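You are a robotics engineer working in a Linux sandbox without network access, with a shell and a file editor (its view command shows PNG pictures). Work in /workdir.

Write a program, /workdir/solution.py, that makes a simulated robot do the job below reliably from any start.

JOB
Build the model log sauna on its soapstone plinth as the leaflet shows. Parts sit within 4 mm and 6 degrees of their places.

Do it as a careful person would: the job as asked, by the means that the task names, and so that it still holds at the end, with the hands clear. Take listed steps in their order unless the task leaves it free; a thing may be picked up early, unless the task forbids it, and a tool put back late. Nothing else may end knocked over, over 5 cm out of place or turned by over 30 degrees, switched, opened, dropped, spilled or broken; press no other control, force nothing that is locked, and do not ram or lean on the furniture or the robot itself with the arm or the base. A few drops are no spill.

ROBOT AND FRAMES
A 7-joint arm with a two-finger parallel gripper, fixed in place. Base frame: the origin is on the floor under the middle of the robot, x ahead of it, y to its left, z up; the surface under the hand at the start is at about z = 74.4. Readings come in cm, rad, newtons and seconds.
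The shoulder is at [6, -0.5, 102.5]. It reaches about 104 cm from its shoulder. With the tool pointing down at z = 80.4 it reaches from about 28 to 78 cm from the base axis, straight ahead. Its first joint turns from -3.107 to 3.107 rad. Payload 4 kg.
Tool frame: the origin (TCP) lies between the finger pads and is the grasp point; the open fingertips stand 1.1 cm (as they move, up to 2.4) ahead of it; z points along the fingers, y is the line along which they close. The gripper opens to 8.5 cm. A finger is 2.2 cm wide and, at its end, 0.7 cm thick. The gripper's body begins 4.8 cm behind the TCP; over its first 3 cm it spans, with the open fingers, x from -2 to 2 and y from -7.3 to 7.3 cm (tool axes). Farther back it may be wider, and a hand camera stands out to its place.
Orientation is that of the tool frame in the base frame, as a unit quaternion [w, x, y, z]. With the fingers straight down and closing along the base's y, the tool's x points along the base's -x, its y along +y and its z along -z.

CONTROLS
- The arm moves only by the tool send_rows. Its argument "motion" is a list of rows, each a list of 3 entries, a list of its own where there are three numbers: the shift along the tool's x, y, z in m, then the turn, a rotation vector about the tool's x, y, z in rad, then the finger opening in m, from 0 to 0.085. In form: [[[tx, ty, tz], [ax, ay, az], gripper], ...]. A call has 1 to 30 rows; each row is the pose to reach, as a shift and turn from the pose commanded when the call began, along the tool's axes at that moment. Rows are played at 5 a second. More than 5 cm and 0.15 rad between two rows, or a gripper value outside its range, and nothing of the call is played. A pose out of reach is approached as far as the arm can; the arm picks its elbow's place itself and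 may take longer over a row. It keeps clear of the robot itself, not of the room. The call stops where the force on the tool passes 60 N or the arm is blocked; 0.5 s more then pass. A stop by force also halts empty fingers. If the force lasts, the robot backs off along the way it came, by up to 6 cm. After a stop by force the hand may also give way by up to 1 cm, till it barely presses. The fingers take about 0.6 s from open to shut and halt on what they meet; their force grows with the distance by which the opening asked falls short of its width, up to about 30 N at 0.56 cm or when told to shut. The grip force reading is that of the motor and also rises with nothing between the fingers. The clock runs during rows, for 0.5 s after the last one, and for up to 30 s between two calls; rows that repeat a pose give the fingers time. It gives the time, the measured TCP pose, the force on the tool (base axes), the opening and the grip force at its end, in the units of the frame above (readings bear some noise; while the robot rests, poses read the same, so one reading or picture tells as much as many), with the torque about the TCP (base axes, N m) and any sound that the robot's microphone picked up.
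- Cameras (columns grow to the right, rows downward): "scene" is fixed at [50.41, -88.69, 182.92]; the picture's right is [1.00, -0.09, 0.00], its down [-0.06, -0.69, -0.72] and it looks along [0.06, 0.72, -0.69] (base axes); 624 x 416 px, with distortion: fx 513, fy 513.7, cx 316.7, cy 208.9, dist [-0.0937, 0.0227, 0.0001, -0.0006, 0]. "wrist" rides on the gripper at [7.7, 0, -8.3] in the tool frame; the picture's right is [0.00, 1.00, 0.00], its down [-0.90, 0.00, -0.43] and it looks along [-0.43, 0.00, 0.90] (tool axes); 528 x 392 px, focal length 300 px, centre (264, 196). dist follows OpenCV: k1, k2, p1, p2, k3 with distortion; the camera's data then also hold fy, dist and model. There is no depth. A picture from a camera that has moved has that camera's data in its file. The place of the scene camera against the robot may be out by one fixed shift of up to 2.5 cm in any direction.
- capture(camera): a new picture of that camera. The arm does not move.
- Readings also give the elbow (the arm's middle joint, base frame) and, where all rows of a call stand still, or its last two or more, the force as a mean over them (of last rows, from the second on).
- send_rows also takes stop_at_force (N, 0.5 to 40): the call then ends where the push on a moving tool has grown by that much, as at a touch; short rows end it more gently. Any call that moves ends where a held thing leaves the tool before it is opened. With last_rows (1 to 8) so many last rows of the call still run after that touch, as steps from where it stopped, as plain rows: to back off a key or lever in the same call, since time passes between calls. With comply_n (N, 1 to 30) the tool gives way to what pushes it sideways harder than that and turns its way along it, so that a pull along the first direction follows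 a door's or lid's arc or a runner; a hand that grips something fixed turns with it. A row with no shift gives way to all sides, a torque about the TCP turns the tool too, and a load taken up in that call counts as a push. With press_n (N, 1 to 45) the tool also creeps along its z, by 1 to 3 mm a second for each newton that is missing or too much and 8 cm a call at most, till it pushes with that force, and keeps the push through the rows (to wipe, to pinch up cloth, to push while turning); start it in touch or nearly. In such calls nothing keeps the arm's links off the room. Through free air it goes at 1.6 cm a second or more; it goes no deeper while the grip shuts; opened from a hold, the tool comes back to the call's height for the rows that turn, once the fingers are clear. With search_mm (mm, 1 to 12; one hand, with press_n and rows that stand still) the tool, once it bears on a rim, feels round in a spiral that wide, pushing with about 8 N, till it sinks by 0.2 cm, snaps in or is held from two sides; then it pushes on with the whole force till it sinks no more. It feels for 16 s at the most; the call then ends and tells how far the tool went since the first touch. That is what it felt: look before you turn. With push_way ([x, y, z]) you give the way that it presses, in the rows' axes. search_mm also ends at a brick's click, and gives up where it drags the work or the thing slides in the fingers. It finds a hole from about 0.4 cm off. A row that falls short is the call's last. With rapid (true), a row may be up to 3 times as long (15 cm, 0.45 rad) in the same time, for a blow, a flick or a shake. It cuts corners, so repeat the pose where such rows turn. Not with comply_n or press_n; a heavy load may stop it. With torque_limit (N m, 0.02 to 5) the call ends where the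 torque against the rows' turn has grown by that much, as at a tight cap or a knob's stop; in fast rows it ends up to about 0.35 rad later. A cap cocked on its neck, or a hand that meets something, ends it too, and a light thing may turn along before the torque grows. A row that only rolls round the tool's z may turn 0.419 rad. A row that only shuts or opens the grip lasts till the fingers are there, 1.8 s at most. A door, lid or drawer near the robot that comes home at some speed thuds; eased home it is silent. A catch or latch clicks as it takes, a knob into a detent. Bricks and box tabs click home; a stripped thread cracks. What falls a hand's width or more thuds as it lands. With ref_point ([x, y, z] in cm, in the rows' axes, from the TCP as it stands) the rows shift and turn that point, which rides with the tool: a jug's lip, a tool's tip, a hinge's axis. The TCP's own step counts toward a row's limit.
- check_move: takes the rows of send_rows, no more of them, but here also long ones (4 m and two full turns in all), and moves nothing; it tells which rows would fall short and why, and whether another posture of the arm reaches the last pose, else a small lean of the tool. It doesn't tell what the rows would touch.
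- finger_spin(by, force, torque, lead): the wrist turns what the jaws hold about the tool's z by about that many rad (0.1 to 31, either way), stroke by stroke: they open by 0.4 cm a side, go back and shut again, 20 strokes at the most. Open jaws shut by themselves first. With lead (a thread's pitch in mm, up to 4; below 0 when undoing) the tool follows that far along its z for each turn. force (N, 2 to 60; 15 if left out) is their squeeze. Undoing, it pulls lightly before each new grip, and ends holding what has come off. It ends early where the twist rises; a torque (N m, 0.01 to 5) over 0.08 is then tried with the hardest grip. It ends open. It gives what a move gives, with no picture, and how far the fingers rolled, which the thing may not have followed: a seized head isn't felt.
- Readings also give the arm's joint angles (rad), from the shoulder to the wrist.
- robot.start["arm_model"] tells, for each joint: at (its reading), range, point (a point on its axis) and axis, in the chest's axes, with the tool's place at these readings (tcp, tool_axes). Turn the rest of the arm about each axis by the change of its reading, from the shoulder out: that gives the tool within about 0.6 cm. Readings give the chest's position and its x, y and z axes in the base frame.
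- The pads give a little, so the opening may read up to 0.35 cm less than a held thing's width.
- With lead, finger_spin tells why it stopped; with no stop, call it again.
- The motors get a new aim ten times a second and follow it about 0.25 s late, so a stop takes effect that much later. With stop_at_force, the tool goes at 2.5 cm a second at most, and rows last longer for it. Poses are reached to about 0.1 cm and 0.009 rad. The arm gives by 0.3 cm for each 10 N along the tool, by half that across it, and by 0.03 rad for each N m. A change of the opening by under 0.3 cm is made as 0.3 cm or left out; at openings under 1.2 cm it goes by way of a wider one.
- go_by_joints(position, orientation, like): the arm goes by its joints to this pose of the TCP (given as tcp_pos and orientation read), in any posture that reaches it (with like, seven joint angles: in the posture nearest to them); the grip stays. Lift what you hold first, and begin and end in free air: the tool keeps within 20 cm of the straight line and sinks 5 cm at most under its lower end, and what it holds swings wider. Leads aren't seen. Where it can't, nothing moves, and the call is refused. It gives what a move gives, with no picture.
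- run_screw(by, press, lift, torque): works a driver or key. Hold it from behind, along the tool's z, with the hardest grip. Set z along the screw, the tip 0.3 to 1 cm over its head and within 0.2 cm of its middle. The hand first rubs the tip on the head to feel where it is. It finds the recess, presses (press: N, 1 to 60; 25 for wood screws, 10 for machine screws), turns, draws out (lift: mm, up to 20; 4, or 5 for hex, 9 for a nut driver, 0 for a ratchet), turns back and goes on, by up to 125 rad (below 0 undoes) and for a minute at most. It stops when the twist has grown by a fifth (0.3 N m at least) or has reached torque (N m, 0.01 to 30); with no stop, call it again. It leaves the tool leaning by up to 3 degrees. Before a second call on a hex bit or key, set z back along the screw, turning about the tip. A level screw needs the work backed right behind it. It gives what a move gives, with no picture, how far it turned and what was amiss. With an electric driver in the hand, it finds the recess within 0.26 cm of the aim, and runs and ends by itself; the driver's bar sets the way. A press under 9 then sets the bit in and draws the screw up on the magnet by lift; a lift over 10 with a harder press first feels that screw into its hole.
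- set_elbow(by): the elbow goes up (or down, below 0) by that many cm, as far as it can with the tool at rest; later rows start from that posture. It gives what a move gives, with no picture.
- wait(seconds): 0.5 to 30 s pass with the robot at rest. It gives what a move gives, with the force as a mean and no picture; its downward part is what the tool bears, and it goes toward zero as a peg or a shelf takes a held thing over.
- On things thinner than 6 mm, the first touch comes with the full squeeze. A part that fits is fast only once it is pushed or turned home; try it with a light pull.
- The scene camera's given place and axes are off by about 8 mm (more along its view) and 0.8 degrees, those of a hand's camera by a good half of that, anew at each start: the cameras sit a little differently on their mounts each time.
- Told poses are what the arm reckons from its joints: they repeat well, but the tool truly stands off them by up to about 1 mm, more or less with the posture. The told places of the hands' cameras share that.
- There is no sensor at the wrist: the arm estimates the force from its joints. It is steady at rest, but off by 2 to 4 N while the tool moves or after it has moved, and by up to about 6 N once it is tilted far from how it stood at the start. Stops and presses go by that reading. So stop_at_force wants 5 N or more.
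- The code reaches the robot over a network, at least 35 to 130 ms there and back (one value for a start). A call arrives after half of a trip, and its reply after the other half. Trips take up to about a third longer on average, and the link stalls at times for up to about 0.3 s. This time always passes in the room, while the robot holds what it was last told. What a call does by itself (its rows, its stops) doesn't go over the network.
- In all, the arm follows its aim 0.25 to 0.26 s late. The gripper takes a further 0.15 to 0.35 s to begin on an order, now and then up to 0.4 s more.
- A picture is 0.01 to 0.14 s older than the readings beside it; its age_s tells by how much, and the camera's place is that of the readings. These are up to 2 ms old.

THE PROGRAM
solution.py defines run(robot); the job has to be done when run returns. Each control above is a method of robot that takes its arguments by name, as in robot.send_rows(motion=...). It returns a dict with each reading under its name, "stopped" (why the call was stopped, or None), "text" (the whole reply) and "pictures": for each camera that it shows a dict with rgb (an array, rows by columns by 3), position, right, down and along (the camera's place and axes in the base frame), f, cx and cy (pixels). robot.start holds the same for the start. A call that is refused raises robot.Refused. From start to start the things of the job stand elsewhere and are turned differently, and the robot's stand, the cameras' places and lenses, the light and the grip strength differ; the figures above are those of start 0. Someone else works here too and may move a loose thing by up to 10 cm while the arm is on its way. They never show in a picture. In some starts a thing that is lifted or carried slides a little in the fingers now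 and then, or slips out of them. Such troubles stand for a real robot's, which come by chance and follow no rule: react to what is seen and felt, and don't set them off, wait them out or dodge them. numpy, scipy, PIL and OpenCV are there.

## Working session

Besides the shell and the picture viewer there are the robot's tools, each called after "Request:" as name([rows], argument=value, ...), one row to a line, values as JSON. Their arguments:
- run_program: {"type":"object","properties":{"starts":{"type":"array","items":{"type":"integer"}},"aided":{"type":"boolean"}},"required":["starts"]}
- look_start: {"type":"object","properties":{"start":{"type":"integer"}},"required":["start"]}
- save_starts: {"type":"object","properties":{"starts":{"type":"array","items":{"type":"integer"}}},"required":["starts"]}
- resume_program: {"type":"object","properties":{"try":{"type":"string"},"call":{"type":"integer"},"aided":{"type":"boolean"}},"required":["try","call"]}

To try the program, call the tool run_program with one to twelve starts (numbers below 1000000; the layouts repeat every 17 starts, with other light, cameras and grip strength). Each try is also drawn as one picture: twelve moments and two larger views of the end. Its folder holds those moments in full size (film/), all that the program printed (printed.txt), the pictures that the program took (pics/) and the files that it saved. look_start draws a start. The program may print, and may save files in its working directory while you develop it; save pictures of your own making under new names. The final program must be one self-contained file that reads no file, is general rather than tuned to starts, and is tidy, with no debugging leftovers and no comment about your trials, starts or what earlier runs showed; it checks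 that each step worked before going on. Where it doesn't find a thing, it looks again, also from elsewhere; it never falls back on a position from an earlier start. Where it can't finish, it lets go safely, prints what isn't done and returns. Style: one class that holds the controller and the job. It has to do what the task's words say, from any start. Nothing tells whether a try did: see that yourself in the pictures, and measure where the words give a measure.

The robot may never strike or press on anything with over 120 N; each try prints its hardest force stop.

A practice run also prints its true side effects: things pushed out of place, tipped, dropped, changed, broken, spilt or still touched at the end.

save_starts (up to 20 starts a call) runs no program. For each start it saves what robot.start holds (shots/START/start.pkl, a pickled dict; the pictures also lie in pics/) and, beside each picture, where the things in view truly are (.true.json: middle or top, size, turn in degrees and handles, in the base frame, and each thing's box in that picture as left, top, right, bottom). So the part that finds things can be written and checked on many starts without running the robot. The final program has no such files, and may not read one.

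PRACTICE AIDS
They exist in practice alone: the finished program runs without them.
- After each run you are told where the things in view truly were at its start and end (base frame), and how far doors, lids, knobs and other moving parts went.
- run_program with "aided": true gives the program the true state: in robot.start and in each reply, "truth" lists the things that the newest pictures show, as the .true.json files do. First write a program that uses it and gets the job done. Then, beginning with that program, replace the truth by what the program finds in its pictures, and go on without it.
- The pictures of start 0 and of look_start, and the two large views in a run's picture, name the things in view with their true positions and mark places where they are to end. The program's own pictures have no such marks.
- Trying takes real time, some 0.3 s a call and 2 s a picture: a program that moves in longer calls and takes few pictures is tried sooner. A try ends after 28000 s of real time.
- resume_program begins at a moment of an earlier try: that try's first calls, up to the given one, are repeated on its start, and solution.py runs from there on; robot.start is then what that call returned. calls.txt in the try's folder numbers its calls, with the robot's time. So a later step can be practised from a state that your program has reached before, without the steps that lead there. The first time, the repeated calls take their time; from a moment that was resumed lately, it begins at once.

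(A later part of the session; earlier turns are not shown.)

```bash
cd /workdir && ls && wc -l src/*.py && cat mk.sh devtail.py && cat src/a_core.py src/b_kit.py
```

```text
a_core_geofit.py
base.py
cal.pkl
det.pkl
dev.py
dev2.py
devtail.py
dims.json
ev.sh
exp1.py
geofit.py
mk.sh
mont.py
pics
runs
shots
show.py
solution.py
src
start0
sv.py
t1.py
t10.py
t11.py
t12.py
t13.py
t14.py
t15.py
t16.py
t17.py
t18.py
t19.py
t2.py
t3.py
t4.py
t5.py
t6.py
t7.py
t8.py
t9.py
t_col.py
tools.py
top.py
trk_104.pkl
trk_111.pkl
v
  138 src/a_core.py
  193 src/b_kit.py
  283 src/c_vision.py
  176 src/d_arm.py
  237 src/e_see.py
  109 src/f_plan.py
  170 src/g_job.py
    4 src/z_run.py
 1310 total
#!/bin/bash
# ./mk.sh dev [extra.py] -> solution with traces ; ./mk.sh -> clean
cd /workdir
if [ "$1" = dev ]; then cat src/*.py devtail.py $2 > solution.py; else cat src/*.py | grep -v '#D$' > solution.py; fi
python3 -c "import ast;ast.parse(open('solution.py').read())" && wc -l solution.py


# ---- development only
import pickle, time, traceback
np.set_printoptions(precision=2, suppress=True, linewidth=250)
class Counted:
    def __init__(s, r): s.r = r; s.n = 0; s.start = r.start; s.Refused = r.Refused; s.truth = {}
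    def __getattr__(s, name):
        def call(**k):
            s.n += 1; out = getattr(s.r, name)(**k)
            if out.get('truth') and name == 'capture': s.truth[s.n] = out['truth']
            return out
        return call
_log = None; _snaps = {}; _states = {}
def _trace(self, *a): print("%4d" % self.robot.n, *a, file=_log, flush=True)
def _pack(t): return t and (t.kind, t.pose.copy(), t.shape.pieces if t.kind == 'lump' else None)
def _snapshot(self, view):
    _snaps[self.robot.n] = dict(gap=self.gap, grip=self.grip, mount_error=self.mount_error, palette=self.palette, table=self.table, mat=self.mat,
        plinth=_pack(self.plinth), loose=[_pack(t) for t in self.loose], built=[_pack(t) for t in self.built], held=_pack(self.held),
        hold=getattr(self, 'hold', None), width=self.grasp and self.grasp.width, told=view.told)
SaunaBuilder.trace = _trace; SaunaBuilder.snapshot = _snapshot
def restore(b, st):
    un = lambda p: p and thing_of(p[0], p[1], p[2] and solid(p[2]))
    for k in ('grip', 'mount_error', 'palette', 'table', 'mat', 'hold', 'width'): setattr(b, k, st[k])
    b.plinth = un(st['plinth']); b.held = un(st['held']); b.loose = [un(p) for p in st['loose']]; b.built = [un(p) for p in st['built']]
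def run(robot):
    global _log
    _log = open('trace.txt', 'w'); t0 = time.time(); c0 = time.process_time()
    b = SaunaBuilder(Counted(robot))
    try:
        if 'EXPERIMENT' in globals(): EXPERIMENT(b)
        else: b.build()
    except Exception:
        b.trace(traceback.format_exc()); print(traceback.format_exc()[-400:])
    pickle.dump((_snaps, b.robot.truth), open('snaps.pkl', 'wb'))
    print('built', len(b.built), 'calls', b.robot.n, 'real %.0f cpu %.0f' % (time.time() - t0, time.process_time() - c0), 'lost', open('trace.txt').read().count('LOST'))
import functools
import itertools
from collections import Counter
from types import SimpleNamespace

import cv2
import numpy as np
from scipy import ndimage
from scipy.spatial import ConvexHull
from scipy.spatial.transform import Rotation

# ---------------------------------------------------------------- poses


def pose(at=(0, 0, 0), turn=(0, 0, 0)):
    """4 x 4 pose from a position and a rotation vector or matrix."""
    T = np.eye(4)
    T[:3, :3] = turn if np.ndim(turn) == 2 else cv2.Rodrigues(np.array(turn, float))[0]
    T[:3, 3] = at
    return T


def spin(axis, degrees):
    return pose(turn=np.eye(3)["xyz".index(axis)] * np.radians(degrees))


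def inv(T):
    return pose(-T[:3, :3].T @ T[:3, 3], T[:3, :3].T)


def apply(T, points):
    return np.asarray(points, float) @ T[:3, :3].T + T[:3, 3]


def unit(vector):
    return np.asarray(vector, float) / np.linalg.norm(vector)


def raised(T, by):
    return pose((0, 0, by)) @ T


def rotvec(R):
    return Rotation.from_matrix(R[:3, :3]).as_rotvec()


def heading(T):
    return np.degrees(np.arctan2(T[1, 0], T[0, 0]))


def apart(A, B):
    """Distance (cm) and angle (degrees) between two poses."""
    return np.linalg.norm(A[:3, 3] - B[:3, 3]), np.degrees(np.linalg.norm(rotvec(inv(A) @ B)))


def between(A, B, share):
    turn = pose(turn=rotvec(inv(A) @ B) * share)[:3, :3]
    return pose(A[:3, 3] + (B[:3, 3] - A[:3, 3]) * share, A[:3, :3] @ turn)


def slides(shifts, drops, swings):
    """Every combination of a shift along x, one along z and a turn about y (degrees): its amounts and its pose."""
    amounts = np.array(list(itertools.product(shifts, drops, swings)))
    poses = np.tile(np.eye(4), (len(amounts), 1, 1))
    poses[:, :3, :3] = Rotation.from_rotvec(np.radians(amounts[:, 2:]) * (0, 1, 0)).as_matrix()
    poses[:, [0, 2], 3] = amounts[:, :2]
    return amounts, poses


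# ---------------------------------------------------------------- solids made of convex pieces


def box(x, y, z):
    """Corners of a box; each side is a (low, high) pair or a half width."""
    return np.array(list(itertools.product(*[s if np.ndim(s) else (-s, s) for s in (x, y, z)])), float)


def face_planes(pieces):
    """The planes of each piece, padded to one length with planes that exclude nothing."""
    sets = [np.unique(ConvexHull(v).equations.round(5) + 0.0, axis=0) for v in pieces]
    planes = np.tile([0, 0, 0, -1e3], (len(sets), max(map(len, sets)), 1))
    for row, found in zip(planes, sets):
        row[:len(found)] = found
    return planes.astype(np.float32)


def plane_heights(planes, points):
    flat = planes.reshape(-1, 4)
    return (np.float32(points) @ flat[:, :3].T + flat[:, 3]).reshape(-1, *planes.shape[:2])


def distance(planes, points):
    """Lower bound on the distance of points from a solid, below 0 inside."""
    return plane_heights(planes, points).max(2).min(1)


def ray_entries(planes, eye, points):
    """For the rays eye -> point, the share of the way at which each piece is entered (inf: missed)."""
    start = plane_heights(planes, [eye])
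    slope = plane_heights(planes, points) - start
    with np.errstate(divide="ignore", invalid="ignore"):
        cross = -start / slope
    enter = np.where(slope < 0, cross, 0).max(2)
    leave = np.where(slope >= 0, cross, np.inf).min(2)
    return np.where((enter < leave) & (leave > 0), enter, np.inf)


def creases(vertices):
    """The edges of a convex piece: two corner indices and the normals of the two faces."""
    hull = ConvexHull(vertices)
    for a, others in enumerate(hull.neighbors):
        for b in others:
            if a < b and hull.equations[a, :3] @ hull.equations[b, :3] < 0.97:
                i, j = sorted(set(hull.simplices[a]) & set(hull.simplices[b]))
                yield i, j, hull.equations[a, :3], hull.equations[b, :3]


def edge_samples(pieces, planes, spacing=0.25):
    """Points on the edges that show on the outside of a solid: place, direction and the two faces' normals."""
    rows = []
    for v in pieces:
        for i, j, n1, n2 in creases(v):
            length = np.linalg.norm(v[j] - v[i])
            if length < 0.45:
                continue
            count = int(round(min(length, 2 * np.sqrt(length)) / spacing))
            share = (np.arange(count) + 0.75) / (count + 0.5)
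            way = (v[j] - v[i]) / length
            at = v[i] + share[:, None] * (v[j] - v[i])
            bare, walled = [], []
            for n, other in ((n1, n2), (n2, n1)):
                out = other - n * (other @ n)
                out *= 0.03 / np.linalg.norm(out)
                bare.append(distance(planes, at + 0.02 * n - out) > 0)
                walled.append(distance(planes, at + 0.02 * n + out) < 0)
            shows = bare[0] & bare[1] | bare[0] & walled[0] | bare[1] & walled[1]
            rows += [np.r_[p, way, n1, n2] for p in at[shows]]
    return np.array(rows)


def resting_poses(corners, middle, same):
    """The ways in which a shape can lie on a level top, upright first; its middle is over the origin."""
    rests, downs = [], []
    for plane in sorted(face_planes([corners])[0].astype(float), key=lambda p: p[2]):
        turn = Rotation.align_vectors([[0, 0, -1]], [plane[:3]])[0].as_matrix()
        T = pose((*-(turn @ middle)[:2], -plane[3]), turn)
        placed = apply(T, corners)
        foot = cv2.convexHull(np.float32(placed[placed[:, 2] < 0.03, :2]))
        steady = cv2.pointPolygonTest(foot, (0, 0), True) > 0.2 * apply(T, middle)[2]
        if steady and all(down @ S[:3, :3] @ plane[:3] < 0.98 for down in downs for S in same):
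            rests.append(T)
            downs.append(plane[:3])
    return rests


def solid(pieces, colour=None, turns=2, flips=False):
    """A rigid shape. It looks the same after 1 / turns of a turn about z and, with flips, upside down."""
    planes = face_planes(pieces)
    corners = np.vstack(pieces)
    low, high = corners.min(0), corners.max(0)
    middle = (low + high) / 2
    wire = np.vstack([np.linspace(v[i], v[j], 2 + int(np.linalg.norm(v[j] - v[i]) / 0.6))
                      for v in pieces for i, j, _, _ in creases(v)])
    shape = SimpleNamespace(pieces=pieces, planes=planes, corners=corners, low=low, high=high, middle=middle,
                            core=planes + np.float32([0, 0, 0, 0.004]), bounds=face_planes([box(*zip(low, high))]),
                            wire=np.unique(wire.round(3), axis=0), colour=colour)
    shape.same = [spin("z", 360 * k / turns) @ pose((0, 0, f * high[2])) @ spin("x", 180 * f)
                  for f in range(1 + flips) for k in range(turns)]
    if colour:
        shape.edges = edge_samples(pieces, planes)
        shape.rests = resting_poses(corners, middle, shape.same)
    return shape


def room_between(a, A, b, B, cap):
    """Free room between the solid a at A and the solid b at B, told up to cap; below 0 they overlap."""
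    room = cap
    for first, second, T in ((a, b, inv(B) @ A), (b, a, inv(A) @ B)):
        points = apply(T, first.wire)
        near = points[((points > second.low - cap) & (points < second.high + cap)).all(1)]
        if len(near):
            room = min(room, float(distance(second.planes, near).min()))
    return room


# ---------------------------------------------------------------- the kit (cm; origin under a part's middle)

FLOOR = 1.36                # top of the plinth's slab
WALL_X, WALL_Y = 6.8, 4.5   # the walls' middle planes, from the middle of the house
COURSE = 1.3                # rise from one layer of logs to the next
NOTCH = 0.98                # half the width of a notch
HEARTH = (2.8, 0.8)         # middle of the red frame that takes the stove
SOCKET_FLOOR = 6.87         # where the chimney stands, over the roof's eaves


def log_pieces(x0, x1, notches, half=False):
    """A chamfered log with notches above and below, or the upper half of one."""
    top = 1.28 if half else 2.52
    cuts = [x0] + [x + s * NOTCH for x in notches for s in (-1, 1)] + [x1]
    pieces = [box((x - NOTCH, x + NOTCH), 0.9, (0 if half else 0.6, top - 0.6)) for x in notches]
    for a, b in zip(cuts[::2], cuts[1::2]):
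        pieces.append(np.vstack([box((a, b), 0.9, (0 if half else 0.29, top - 0.29)),
                                 box((a + 0.1, b - 0.1), 0.6, (top,) if half else (0, top))]))
    return pieces


def frame_pieces(outer, inner, z):
    return [box(outer, (inner, outer), z) * (1, s, 1) for s in (1, -1)] + \
           [box((inner, outer), inner, z) * (s, 1, 1) for s in (1, -1)]


def kit_shapes():
    front = log_pieces(-9.5, -2.29, [-WALL_X], True) + log_pieces(2.29, 9.5, [WALL_X], True)
    plinth = [box(10.76, (-8.44, 7.95), (0, FLOOR)), box(1.75, (-8, -6.33), (FLOOR, FLOOR + 0.39))]
    plinth += [v + (0, WALL_Y, FLOOR) for v in log_pieces(-9.5, 9.5, [-WALL_X, WALL_X], True)]
    plinth += [v + (0, -WALL_Y, FLOOR) for v in front]
    plinth += [v + (*HEARTH, FLOOR) for v in frame_pieces(1.81, 1.52, (0, 0.6))]

    flange = np.vstack([box((1.6, 2.9), (0.98, 1.33), (0.4, 6.04)), box((1.6, 2.9), (1.1, 1.33), (0, 6.44))])
    door = [box(1.6, 0.6, (0, 6.42))] + [box((1.6, 2.2), 0.98, (0, 6.42)) * (s, 1, 1) for s in (1, -1)]
    door += [flange * (s, t, 1) for s in (1, -1) for t in (1, -1)]

    cuts = [-7, -WALL_Y - NOTCH, -WALL_Y + NOTCH, WALL_Y - NOTCH, WALL_Y + NOTCH, 7]
    gable = [np.vstack([box(7, 0.9, (0.6, 1.67)), box((0,), 0.9, (5.86,))])]
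    gable += [np.vstack([box((a, b), 0.9, (0.29, 0.6)), box((a + 0.1, b - 0.1), 0.6, (0,))])
              for a, b in zip(cuts[::2], cuts[1::2])]

    slope = np.vstack([box(10, (7.91,), (0,)), box(10, (0,), (4.85,))])
    roof = [np.vstack([slope, slope + (0, 0.31, 0.52)]) * (1, s, 1) for s in (1, -1)]
    roof += [box(10, 0.78, (4.9, SOCKET_FLOOR)), box(1.48, 1.48, (4.3, SOCKET_FLOOR))]
    roof += frame_pieces(1.48, 1.2, (SOCKET_FLOOR, 7.85))

    board = np.vstack([box(21.15, (-9.3, -9), (0.3,)), box(21.15, (7.6, 7.9), (29.3,))])
    return {
        "plinth": solid(plinth, "stone", turns=1),
        "leaflet": solid([board, box(21.15, (-9.1, 10.2), (0, 0.3))], "stone", turns=1),
        "long log": solid(log_pieces(-9.5, 9.5, [-WALL_X, WALL_X]), "wood", flips=True),
        "short log": solid(log_pieces(-7, 7, [-WALL_Y, WALL_Y]), "wood", flips=True),
        "stub log": solid(log_pieces(-3.6, 3.6, [0.9]), "wood", turns=1, flips=True),
        "gable": solid(gable, "wood"),
        "roof": solid(roof, "dark"),
        "door": solid(door, "paint"),
        "stove": solid([box(1.38, 1.38, (0, 3.29))], "dark", turns=4),
        "chimney": solid([box(1.08, 1.08, (0, 4)), box(1.33, 1.33, (4, 4.45))], "dark", turns=4),
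    }


SHAPES = kit_shapes()


def thing_of(kind, T, shape=None):
    return SimpleNamespace(tag=object(), kind=kind, shape=shape or SHAPES[kind], pose=T)


def turns_to_go(kind, T):
    """How often a part that lies so has to be turned over between the pads till it stands upright."""
    rise = max((T @ same)[2, 2] for same in SHAPES[kind].same)
    if rise > 0.9:
        return 0
    return 1 if rise > -0.3 and any(axis < 2 and abs(T[2, axis]) < 0.5 for _, _, axis, _, _ in pinches(kind)) else 2


def upright(thing):
    return any((thing.pose @ same)[2, 2] > 0.999 for same in thing.shape.same)


def leaflet_steps():
    """The leaflet's parts in its order: step number, kind, and pose on the plinth."""
    def layer(k):
        return FLOOR + COURSE * k - 1.26

    def ends(step, kind, k):
        return [(step, kind, pose((s * WALL_X, 0, layer(k))) @ spin("z", 90)) for s in (-1, 1)]

    def sides(step, k):
        return [(step, "stub log", pose((-5.9, -WALL_Y, layer(k))) @ spin("z", 180)),
                (step, "stub log", pose((5.9, -WALL_Y, layer(k)))),
                (step, "long log", pose((0, WALL_Y, layer(k))))]

    eaves = layer(7) + 5.86 - 4.85
    return [(2, "stove", pose((*HEARTH, FLOOR))), (2, "door", pose((0, -WALL_Y, FLOOR))),
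            *ends(3, "short log", 1), *sides(4, 2), *ends(5, "short log", 3), *sides(6, 4),
            *ends(7, "short log", 5), *[(8, "long log", pose((0, s * WALL_Y, layer(6)))) for s in (1, -1)],
            *ends(9, "gable", 7), (10, "roof", pose((0, 0, eaves))),
            (11, "chimney", pose((0, 0, eaves + SOCKET_FLOOR)))]


def pinches(kind):
    """Where the pads can hold a part: cost, point, closing axis, width, and how far the tips go past the point."""
    if kind.endswith("log"):
        spots = {"long log": (0, -1.2, 1.2, -2.4, 2.4, -4.4, 4.4), "short log": (0, -1.1, 1.1, -2.1, 2.1),
                 "stub log": (-1.45,)}[kind]
        return [(0.2 * abs(x), (x, 0, 1.26), axis, width, 0.85) for x in spots for axis, width in ((1, 1.8), (2, 2.5))]
    return {
        "gable": [(0.3 * abs(x), (x, 0, 4 - 0.5 * abs(x)), 1, 1.8, 1.2) for x in (0, -2.2, 2.2, -4.4, 4.4)],
        "door": [(0, (0, 0, 4.9), 1, 1.2, 1.1), (0, (0, 0, 4.4), 0, 5.8, 1.3)]
        + [(1.5, (x, 0, 4.8), 1, 2.66, 1.1) for x in (-2.25, 2.25)],
        "stove": [(0, (0, 0, 2.1), axis, 2.8, 1.05) for axis in (0, 1)],
        "chimney": [(0, (0, 0, 4.2), axis, 2.7, 1.6) for axis in (0, 1)],
        "roof": [(0, (0, 0, 6.9), 1, 2.96, 1.3), (3, (0, 0, 7.6), 0, 2.96, 0.3)],
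    }[kind]


# ---------------------------------------------------------------- the hand (cm, tool frame)

MOUNT = pose((7.7, 0, -8.28), np.array([[0, 1, 0], [-0.9027, 0, -0.4303], [-0.4303, 0, 0.9027]]).T)


def fingertip(gap):
    """How far the fingertips stand ahead of the TCP at this opening."""
    return 1.1 + 5.715 * (np.sqrt(1 - (gap / 11.43 - 0.103) ** 2) - 0.768)


@functools.cache
def hand_shape(gap):
    """Pads, fingers and links (the pieces that the hand's camera sees), then body, camera and wrist."""
    y, z = gap / 2, fingertip(gap)
    pad = box(1.1, (y, y + 0.72), (z - 3.8, z))
    finger = np.vstack([box(0.8, (y + 0.6, y + 1.35), (z - 0.5,)), box(0.8, (y + 0.6, y + 1.6), (z - 2.4,)),
                        box(0.8, (y + 0.6, y + 2.2), (z - 4,))])
    knuckle = np.vstack([box(1.95, (y + 0.1, y + 1.5), (z - 3.9,)), box(1.95, (0.4, 2.2), (-8,))])
    link = np.vstack([box(1.4, (y + 1, y + 3.4), (z - 4.2,)), box(1.4, (3.5, 7.3), (-8,))])
    pieces = [v * (1, s, 1) for v in (pad, finger, knuckle, link) for s in (1, -1)]
    return solid(pieces + [box(2, 2.2, (-8, -4.6)), box(3.8, 4.4, (-14, -7.5)), box((3, 10.5), 4.6, (-14, -7.2)),
                           box((-7.5, 9), 4.8, (-20, -11.5)), box(4.8, 4.8, (-35, -20))])


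FOREARM = solid([box((0, 40), 5, 5)])
TOUCH = 7                   # newtons at which a careful move stops
RELEASE = 0.7               # by how much the fingers open to let go
NUDGES = [np.array([x, y, 0]) for x in np.linspace(-0.35, 0.35, 15) for y in np.linspace(-0.25, 0.25, 11)]
```

```bash
cd /workdir && cat src/c_vision.py src/d_arm.py
```

```text
# ---------------------------------------------------------------- pictures

HIDDEN, MAT, WOOD, RED, DARK, PALE = range(6)
TINTS = {"wood": [WOOD], "dark": [DARK, RED, PALE], "paint": [RED, PALE, DARK], "stone": [WOOD, RED, DARK, PALE]}
FLAT, FREE = (0, 1, 5), (0, 1, 2, 3, 4, 5)      # shifts along and turns about x, y, z that a fit may make
CELL = 0.25                                     # of maps of the table


def read_picture(picture, gap):
    rgb = np.float32(picture["rgb"])
    axes = Rotation.from_matrix(np.array([picture["right"], picture["down"], picture["along"]]).T)
    told = pose(picture["position"], axes.as_matrix())
    red, green, blue = cv2.split(np.log(cv2.GaussianBlur(rgb, (0, 0), 0.9) + 8))
    return SimpleNamespace(told=told, camera=told, tool=told @ inv(MOUNT), gap=gap, size=rgb.shape[1::-1],
                           f=picture["f"], centre=np.array([picture["cx"], picture["cy"]]) - 0.5,
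                           soft=cv2.GaussianBlur(16 * np.sqrt(rgb), (0, 0), 0.6), light=green,
                           hues=np.dstack([1.5 * green - red - 0.5 * blue, red - green, red - blue]))


def palette_of(views):
    """Greenness, warmth and yellowness of the mat and of grey things in this light."""
    hues = np.vstack([v.hues[::3, ::3].reshape(-1, 3) for v in views])
    light = np.hstack([v.light[::3, ::3].ravel() for v in views])
    mat, grey = np.array([0.3, -0.2, 0]), np.zeros(3)
    for _ in range(3):
        greens = (hues[:, 0] > 0.7 * grey[0] + 0.3 * mat[0]) & (hues[:, 1] < grey[1] - 0.03) & (light < 5.1)
        mat = np.median(hues[greens], axis=0) if greens.any() else mat
        greys = (np.abs(hues[:, 0]) < 0.5 * mat[0]) & (np.abs(hues[:, 2]) < 0.25) & (light > 4.6) & (light < 5.5)
        grey = np.median(hues[greys], axis=0) if greys.mean() > 0.02 else grey
    return mat - grey, grey


def classify(view, palette):
    mat, grey = palette
    green, warm, yellow = cv2.split(view.hues - np.float32(grey))
    mat_like = (green > 0.5 * mat[0]) & (warm < mat[1] / 2 + 0.1)
    level = np.median(view.light[mat_like] if mat_like.any() else view.light)
    mat_like &= view.light < min(level + 0.9, 5.35)
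    wood = (yellow > 0.26) & (yellow + 0.6 * (view.light - level) > 0.55)
    labels = np.select([mat_like, green < -0.3, wood, view.light < level + 0.12], [MAT, RED, WOOD, DARK], PALE)
    view.fingers = silhouette(view, hand_shape(round(view.gap, 1)).pieces[:8], view.tool, 3)
    view.labels = np.where(view.fingers, HIDDEN, labels).astype(np.uint8)
    view.matness = cv2.GaussianBlur(np.float32(mat_like), (0, 0), 1.0)


def pixels(view, points):
    seen = apply(inv(view.camera), points)
    return seen[..., :2] / np.maximum(seen[..., 2:], 0.5) * view.f + view.centre


def framed(view, at, margin=4):
    return ((at > margin) & (at < np.array(view.size) - 1 - margin)).all(-1)


def pick(image, at):
    column, row = np.moveaxis(np.rint(at).astype(int), -1, 0)
    return image[row.clip(0, image.shape[0] - 1), column.clip(0, image.shape[1] - 1)]


def grown(mask, by):
    disc = cv2.getStructuringElement(cv2.MORPH_ELLIPSE, (2 * abs(by) + 1,) * 2)
    return (cv2.dilate if by > 0 else cv2.erode)(np.uint8(mask), disc) > 0


def filled(size, polygons):
    mask = np.zeros(size[::-1], np.uint8)
    for corners in polygons:
        cv2.fillConvexPoly(mask, cv2.convexHull(np.int32(np.rint(corners * 8))), 1, shift=3)
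    return mask


def silhouette(view, pieces, T, grow=0):
    return grown(filled(view.size, [pixels(view, apply(T, v)) for v in pieces]), grow)


def in_sight(view, points, things):
    """Which points show in a view, hidden neither by the fingers nor by these things."""
    at = pixels(view, points)
    shows = framed(view, at) & ~pick(view.fingers, at)
    for thing in things:
        back = inv(thing.pose)
        eye, local = apply(back, view.camera[:3, 3]), apply(back, points)
        behind = shows & (ray_entries(thing.shape.bounds, eye, local)[:, 0] < 1)
        shows[behind] = ray_entries(thing.shape.core, eye, local[behind]).min(1) >= 0.999
    return shows


def visible_edges(thing, view, others):
    """The edge samples of a thing that show in a view; the last column is 1 or -1 on its outline."""
    edges = thing.shape.edges
    edges = edges[in_sight(view, apply(thing.pose, edges[:, :3]), [thing] + [t for t in others if t is not thing])]
    at, across = edge_pixels(thing, view, edges)
    own = silhouette(view, thing.shape.pieces, thing.pose)
    return np.c_[edges, 1.0 * pick(own, at - 1.6 * across) - pick(own, at + 1.6 * across)]


def edge_pixels(thing, view, edges):
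    at = pixels(view, apply(thing.pose, edges[:, :3]))
    along = pixels(view, apply(thing.pose, edges[:, :3] + 0.05 * edges[:, 3:6])) - at
    return at, along[:, ::-1] * (1, -1) / (np.linalg.norm(along, axis=1, keepdims=True) + 1e-9)


def find_edges(view, at, across, reach, outward=None):
    """Offsets (pixels) and weights of the nearest colour edges, or, with outward, of the rims of the mat."""
    steps = np.arange(-reach - 1, reach + 1.01, 0.5)
    along = across[:, None, None, ::-1] * (1, -1) * np.array([-1.3, 0, 1.3])[:, None]
    grid = np.float32(at[:, None, None] + across[:, None, None] * steps[:, None, None] + along).reshape(len(at), -1, 2)
    image = view.soft if outward is None else view.matness
    profile = cv2.remap(image, grid, None, cv2.INTER_CUBIC, borderMode=cv2.BORDER_REPLICATE)
    profile = profile.reshape(len(at), len(steps), 3, -1).mean(2)
    change = profile[:, 2:] - profile[:, :-2]
    slope = np.linalg.norm(change, axis=2) if outward is None else 60 * change[..., 0] * outward[:, None]
    before, here, after, steps = slope[:, :-2], slope[:, 1:-1], slope[:, 2:], steps[2:-2]
    merit = np.where((here >= before) & (here > after), here.clip(0, 25) * np.exp(-(steps / reach) ** 2), 0)
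    best = np.arange(len(at)), merit.argmax(1)
    bend = np.minimum(before[best] - 2 * here[best] + after[best], -1e-6)
    weight = ((here[best] - 3) / 12).clip(0, 1) * (merit[best] > 0)
    return np.where(weight > 0, steps[best[1]] + 0.25 * (before[best] - after[best]) / bend, 0), weight


def fit(thing, views, others=(), free=FLAT, outline=(), edges=(3, 2, 2), axes=np.eye(3), mount=False):
    """Moves a thing till its model lies on the pictures: first its outline, then all its edges.

    outline and edges list how far (pixels) each round searches. With mount, the camera's seat on the hand
    is fitted too. Returns the share of the model's edges that the pictures bear out.
    """
    support, shown = 0.0, None
    for reach, rough in [(r, True) for r in outline] + [(r, False) for r in edges]:
        if shown is None:
            shown = [visible_edges(thing, view, others) for view in views]
        frame = pose(apply(thing.pose, thing.shape.middle), axes)
        rows = []
        for view, samples in zip(views, shown):
            samples = samples[samples[:, -1] != 0] if rough else samples
            if len(samples) > 3:
                at, across = edge_pixels(thing, view, samples)
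                offset, weight = find_edges(view, at, across, reach, samples[:, -1] if rough else None)
                seen = apply(inv(view.camera) @ thing.pose, samples[:, :3])
                pull = np.c_[across, -(across * seen[:, :2]).sum(1) / seen[:, 2]] * view.f / seen[:, 2:]
                back = inv(frame) @ view.camera
                local = pull @ back[:3, :3].T
                moves = np.c_[local, np.cross(apply(back, seen), local)][:, free]
                rows.append(np.c_[offset, weight, np.abs(samples[:, 3]) > 0.7, moves, -np.c_[pull, np.cross(seen, pull)] * mount])
        if not rows:
            return 0.0
        rows = np.vstack(rows)
        offset, weight, lengthwise, J = rows[:, 0], rows[:, 1], rows[:, 2] > 0, rows[:, 3:]
        damping = np.diag(np.where(np.r_[free, FREE] < 3, 10, 300))
        miss = offset
        for scale in np.geomspace(0.6 * reach, 0.8 if rough else 0.35, 8):
            trust = weight / (1 + (miss / scale) ** 2)
            step = np.linalg.solve(J.T @ (J * trust[:, None]) + damping, J.T @ (trust * offset))
            miss = offset - J @ step
        twist = np.eye(6)[:, free] @ step[:-6]
        thing.pose = frame @ pose(twist[:3], twist[3:]) @ inv(frame) @ thing.pose
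        for view in views:
            view.camera = view.camera @ pose(step[-6:-3], step[-3:])
        borne_out = (np.abs(miss) < (1.5 if rough else 0.75)) * np.minimum(4 * weight, 1)
        say = 1 / np.where(lengthwise, lengthwise.sum(), (~lengthwise).sum()).clip(15)
        support = borne_out @ say / (say.sum() + 0.05)
        if np.abs(J @ step).max() > 1.5:
            shown = None
    return support


def edge_field(view):
    """The edges of a picture as vectors at twice their normals' angle; faint and strong ones count nearly alike."""
    dx, dy = (cv2.Sobel(view.soft, -1, *order, scale=0.125) for order in ((1, 0), (0, 1)))
    field = np.dstack([(dx * dx - dy * dy).sum(2), 2 * (dx * dy).sum(2)])
    return field / (cv2.dilate(np.linalg.norm(field, axis=2), np.ones((5, 5)))[..., None] + 20)


def landmarks(thing, view, others):
    """Points on a thing (in its own frame) at which a view shows an edge, and the edge field there."""
    field = edge_field(view)
    row, column = np.nonzero(silhouette(view, thing.shape.pieces, thing.pose, 1) & (np.linalg.norm(field, axis=2) > 0.4))
    crosswise = field[row, column, 0] < 0.25
    chosen = np.hstack([np.flatnonzero(group)[::1 + group.sum() // most] for group, most in ((crosswise, 400), (~crosswise, 80))])
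    row, column = row[chosen], column[chosen]
    camera = inv(thing.pose) @ view.camera
    eye, rays = camera[:3, 3], np.c_[(np.c_[column, row] - view.centre) / view.f, np.ones(len(row))] @ camera[:3, :3].T
    depth = ray_entries(thing.shape.planes - np.float32([0, 0, 0, 0.05]), eye, eye + rays).min(1).clip(0, 100)
    points = eye + rays * depth[:, None]
    keep = (depth < 100) & in_sight(view, apply(thing.pose, points), others)
    return points[keep], field[row, column][keep]


def model_marks(thing, view, others):
    """Like landmarks, for the edges of a thing's model that run across the picture."""
    edges = visible_edges(thing, view, others)
    x, y = edge_pixels(thing, view, edges)[1].T
    return edges[abs(y) > 0.5, :3], np.c_[x * x - y * y, 2 * x * y][abs(y) > 0.5]


def likeness(points, marks, view, field, poses):
    """For each pose of a thing, how well a view's edge field repeats its landmarks (1: fully)."""
    if not len(points):
        return np.zeros(len(poses))
    seen = np.float32(inv(view.camera) @ poses)[:, :3] @ np.float32(np.c_[points, np.ones(len(points))].T)
    at = np.float32(seen[:, :2] / np.maximum(seen[:, 2:], 0.5) * view.f + view.centre[:, None])
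    found = cv2.remap(field, at[:, 0], at[:, 1], cv2.INTER_CUBIC)
    return found.reshape(len(poses), -1) @ marks.ravel() / (marks ** 2).sum()


def joined(things):
    """Things that stand together as one thing, in the frame of the first."""
    back = inv(things[0].pose)
    pieces = [apply(back @ t.pose, v) for t in things for v in t.shape.pieces]
    edges = [np.c_[apply(back @ t.pose, t.shape.edges[:, :3]), t.shape.edges[:, 3:6] @ (back @ t.pose)[:3, :3].T] for t in things]
    return thing_of(things[0].kind, things[0].pose, SimpleNamespace(**{**vars(things[0].shape), "pieces": pieces, "edges": np.vstack(edges)}))


def coverage(thing, views):
    """How much (square cm) of a thing's silhouettes falls on each colour class."""
    areas = np.zeros(6)
    for view in views:
        counts = np.bincount(view.labels[silhouette(view, thing.shape.pieces, thing.pose, -1)], minlength=6)
        areas += counts * (np.linalg.norm(thing.pose[:3, 3] - view.camera[:3, 3]) / view.f) ** 2
    areas[HIDDEN] = 1e-6
    return areas


def colours_match(thing, areas):
    return areas[MAT] < 0.07 * areas.sum() and areas[TINTS[thing.shape.colour]].sum() > 0.5 * areas.sum()


def best_views(views, point, count):
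    """The views that show a point nearest and most squarely, and from different sides."""
    def cost(view):
        at, way = pixels(view, point), view.camera[:3, 3] - point
        off = np.linalg.norm(at - view.centre + (0, 40)) / view.f
        alike = sum(np.exp(-3 * np.linalg.norm(unit(way) - unit(v.camera[:3, 3] - point))) for v in chosen)
        return np.linalg.norm(way) * (1 + off ** 2) + 40 * pick(view.fingers, at) + 50 * alike

    chosen, left = [], [v for v in views if framed(v, pixels(v, point))]
    while left and len(chosen) < count:
        chosen.append(left.pop(int(np.argmin([cost(v) for v in left]))))
    return chosen


def table_votes(views, corner, size, height, screens=()):
    """For each cell of a level map, how many views see each colour class through it and past the screens."""
    votes = np.zeros((6, *size[::-1]), np.float32)
    for view in views:
        lens = np.array([[view.f, 0, view.centre[0]], [0, view.f, view.centre[1]], [0, 0, 1]])
        H = lens @ inv(view.camera)[:3] @ np.array([[CELL, 0, corner[0]], [0, CELL, corner[1]], [0, 0, height], [0, 0, 1]])
        labels = view.labels.copy()
        for thing in screens:
            labels[silhouette(view, thing.shape.pieces, thing.pose, 4) & (labels != MAT)] = HIDDEN
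        labels = cv2.warpPerspective(labels, H, size, flags=cv2.INTER_NEAREST | cv2.WARP_INVERSE_MAP)
        depth = H[2, 0] * np.arange(size[0]) + H[2, 1] * np.arange(size[1])[:, None] + H[2, 2]
        votes += labels * ((depth > 5) & (depth < 70)) == np.arange(6)[:, None, None]
    votes[HIDDEN] = 0
    return votes


def placement(blob, corner, shape, rest):
    """The level pose at which the footprint of a shape, resting so, best matches a patch of the map."""
    def match(angle):
        T = spin("z", angle) @ rest
        inside = filled((2 * half + 1,) * 2, [apply(T, shape.corners)[:, :2] / CELL + half])
        score = cv2.filter2D(patch, -1, np.float32(1.6 * inside - 0.6 * grown(inside, 3)) / inside.sum(),
                             borderType=cv2.BORDER_CONSTANT)
        _, best, _, at = cv2.minMaxLoc(score)
        return best, angle, pose((*(corner + CELL * np.array(at)), 0)) @ T

    patch = np.float32(blob)
    half = int(np.linalg.norm(apply(rest, shape.corners)[:, :2], axis=1).max() / CELL) + 4
    angle = max(map(match, range(0, 180, 6)))[1]
    score, _, T = max(map(match, angle + np.arange(-3, 3.1, 1.5)))
    return score, T


def footprint(shape, T):
    return cv2.convexHull(np.float32(apply(T, shape.corners)[:, :2]))[:, 0]


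def misfit(shape, A, B):
    """Distance (cm) and angle (degrees) between two poses of a shape, its symmetries allowed for."""
    middle = pose(shape.middle)
    return min((apart(A @ S @ middle, B @ middle) for S in shape.same), key=lambda gap: gap[1])


# ---------------------------------------------------------------- controller and job

class SaunaBuilder:
    """Finds the kit with the hand's camera and builds the sauna, part by part."""

    def __init__(self, robot):
        self.robot = robot
        self.note(robot.start)
        self.aim = self.tool                # the pose last commanded
        model = robot.start["arm_model"]
        joints = np.array(model["point"] + [model["tcp"]]) + robot.start["chest position"]
        self.shoulder = np.r_[joints[0, :2], joints[1, 2]]
        self.upper_arm, self.forearm, self.hand_length = np.linalg.norm(np.diff(joints[1::2], axis=0), axis=1)
        self.span = self.upper_arm + self.forearm - 1.1
        self.limits = np.array(model["range"])
        self.grip = min(self.gap, 8.5)      # the opening last asked for
        self.mount_error = np.eye(4)        # of the hand's camera, found by calibrate()
        self.table = 74.4                   # nominal until calibrate() has measured it
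        self.palette = None
        self.mat = None                     # outline of the green mat
        self.plinth = None
        self.loose = []                     # what is known to lie on the mat
        self.built = []                     # what sits on the plinth
        self.held = None                    # the part in the fingers
        self.grasp = None                   # how it was gripped
        self.hold = None                    # its pose in the tool frame
        self.marks = None                   # its landmarks, as it looked when it was gripped

    # ------------------------------------------------------------ arm

    def note(self, reply):
        w, x, y, z = reply["orientation"]
        self.tool = pose(reply["tcp_pos"], Rotation.from_quat([x, y, z, w]).as_matrix())
        self.gap = reply["finger_gap"]
        self.reply = reply

    def wrist(self, T):
        return T[:3, 3] - T[:3, 2] * self.hand_length - self.shoulder

    def joints_for(self, T, margin=0.2):
        """The elbow-up posture for a tool pose, or None where the arm can't take it with ease."""
        w, a, b = self.wrist(T), self.upper_arm, self.forearm
        d = np.linalg.norm(w)
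        if not 30 < d <= self.span + 0.3 * (margin < 0.2):
            return None
        base = np.arctan2(w[1], w[0])
        elbow = np.arccos((d * d - a * a - b * b) / (2 * a * b))
        lift = np.arccos(w[2] / d) - np.arctan2(b * np.sin(elbow), a + b * np.cos(elbow))
        R = inv(pose(turn=(0, 0, base)) @ pose(turn=(0, lift + elbow, 0))) @ T
        q = np.array([base, lift, 0, elbow, -np.arctan2(R[1, 2], R[0, 2]), np.arccos(np.clip(R[2, 2], -1, 1)),
                      np.arctan2(R[2, 1], R[2, 0])])
        easy = q[5] > margin and abs(q[4]) < 2.2 - margin
        return q if easy and np.all((q > self.limits[:, 0] + margin) & (q < self.limits[:, 1] - margin)) else None

    def drawn_in(self, T, radius=np.inf):
        """T, shifted level toward the shoulder till the wrist is within reach and within that radius."""
        w = self.wrist(T)
        out = np.hypot(w[0], w[1])
        excess = max(0, out - min(radius, np.sqrt((self.span - 0.05) ** 2 - w[2] ** 2)))
        return pose((*(-w[:2] * excess / out), 0)) @ T

    def bearing(self, point):
        return np.degrees(np.arctan2(*(np.asarray(point)[:2] - self.shoulder[:2])[::-1]))

    @staticmethod
    def line(A, B, step=3.0):
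        length, angle = apart(A, B)
        count = int(max(length / step, angle / 8.3)) + 1
        return [between(A, B, (i + 1) / count) for i in range(count)]

    def swing(self, A, B):
        """Poses from A to B round the robot's axis, the hand rolling the way that its last joint allows."""
        def parameters(T):
            w = self.wrist(T)
            base = np.arctan2(w[1], w[0])
            R = pose(turn=(0, 0, -base)) @ T
            tilt = np.cross((0, 0, -1), R[:3, 2])
            tilt *= np.arccos(np.clip(-R[2, 2], -1, 1)) / max(np.linalg.norm(tilt), 1e-9)
            return np.array([base, np.hypot(w[0], w[1]), T[2, 3], *tilt[:2], heading(pose(turn=-tilt) @ R)])

        def tool(base, out, z, tilt_x, tilt_y, roll):
            T = pose(turn=(0, 0, base)) @ pose((out, 0, 0), (tilt_x, tilt_y, 0)) @ spin("z", roll) @ spin("x", 180)
            T[:3, 3] = *(self.shoulder + T[:3, 3] + T[:3, 2] * self.hand_length)[:2], z
            return self.drawn_in(T)

        a, b = parameters(A), parameters(B)
        rough = [tool(*v) for v in np.linspace(a, b, 9)]
        length, angle = 8 * np.max([apart(p, q) for p, q in zip(rough, rough[1:])], axis=0)
        time = np.linspace(0, 1, int(max(length / 3.2, angle / 5.8)) + 3)[1:-1]
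        return [tool(*(a + (b - a) * s)) for s in time - 0.06 * np.sin(2 * np.pi * time)] + [B]

    def play(self, path, **options):
        """Sends the tool through these poses. False where the robot stopped it on the way."""
        for first in range(0, len(path), 30):
            back, poses = inv(self.aim), path[first:first + 30]
            rows = [[(T[:3, 3] / 100).tolist(), rotvec(T).tolist(), self.grip / 100] for T in (back @ T for T in poses)]
            self.note(self.robot.send_rows(motion=rows, **options))
            short, askew = apart(self.tool, poses[-1])
            if self.reply["stopped"] or short > 0.5 or askew > 2 or "ound" in self.reply["text"]: self.trace("  play", "%.2f %.1f" % (short, askew), self.reply["text"][:400].replace("\n", " | "))  #D
            self.aim = self.tool if self.reply["stopped"] or short > 0.6 or askew > 2.5 else poses[-1]
            if self.reply["stopped"]:
                return False
        return True

    def move(self, T, step=3.0, **options):
        return self.play(self.line(self.aim, T, step), **options)

    def settle(self, T):
        """Goes gently to T and rests there; a miss that stays is taken out of the commanded pose."""
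        for more in (True, True, False):
            if not self.play(self.line(self.aim, T, 0.5) + [T] * 3, stop_at_force=TOUCH):
                return False
            short, askew = apart(self.tool, T)
            if not more or short < 0.065 and askew < 0.4:
                return True
            self.aim = between(self.aim, self.tool, 0.7)

    def rise(self, by):
        T = self.drawn_in(raised(self.aim, by))
        self.play(self.line(self.aim, T, 1.5) + [T])

        self.grip = float(np.clip(opening, 0, 8.5))
        self.play([self.aim] * 2)

    def things(self):
        return self.loose + self.built + ([self.plinth] if self.plinth else [])

    def room(self, shape, T, cap, without=None):
        """Free room between a solid at T and the things on the table, told up to cap."""
        corners = apply(T, shape.corners)
        room = cap
        for thing in self.things():
            other = apply(thing.pose, thing.shape.corners)
            if thing is not without and (other.min(0) - cap < corners.max(0)).all() \
                    and (other.max(0) + cap > corners.min(0)).all():
                room = min(room, room_between(shape, T, thing.shape, thing.pose, cap))
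        return room

    def headroom(self, shape, T):
        return apply(T, shape.corners)[:, 2].min() - self.table

    def is_clear(self, T, margin):
        """Whether the forearm, the hand and what it holds keep that margin from everything."""
        wrist = self.wrist(T)
        forearm = pose(self.shoulder + wrist, Rotation.align_vectors([-wrist], [[1, 0, 0]])[0].as_matrix())
        solids = [(hand_shape(round(max(self.gap, self.grip), 1)), T, margin), (FOREARM, forearm, margin)]
        solids += [(self.held.shape, T @ self.hold, margin + 0.7)] if self.held else []
        return all(min(self.headroom(shape, at), self.room(shape, at, least)) >= least for shape, at, least in solids)

    def travel(self, T):
        """Takes the hand to T, over whatever stands on the way."""
        path = [self.aim] + self.swing(self.aim, T)
        needed = [P[2, 3] + next((up for up in range(36) if self.is_clear(self.drawn_in(raised(P, up)), 1.8)), 36)
                  for P in path]
        index = np.arange(len(path))
        heights = (needed - 2.5 * (np.abs(index[:, None] - index) - 1).clip(0)).max(1)
        stops = [self.drawn_in(raised(P, z - P[2, 3])) for P, z in zip(path, heights)]
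        stops = [self.aim, stops[0], *stops, stops[-1], T, T, T]
        return self.play([P for A, B in zip(stops, stops[1:]) for P in self.line(A, B, 4.8)])

    def jump(self, T):
        """Goes by the joints, which also puts the elbow back on top."""
        x, y, z, w = Rotation.from_matrix(T[:3, :3]).as_quat().tolist()
        self.note(self.robot.go_by_joints(position=T[:3, 3].tolist(), orientation=[w, x, y, z],
                                          like=self.joints_for(T, 0.05).tolist()))
        self.aim = self.tool

    @staticmethod
    def aimed(target, side, lean, way):
        """Tool pose whose camera, on that side (degrees) of the hand, faces the target from so far."""
        T = spin("z", side) @ spin("x", 180) @ spin("y", lean)
        T[:3, 3] = np.asarray(target) - apply(T @ MOUNT, (0, 0, way))
        return T
```

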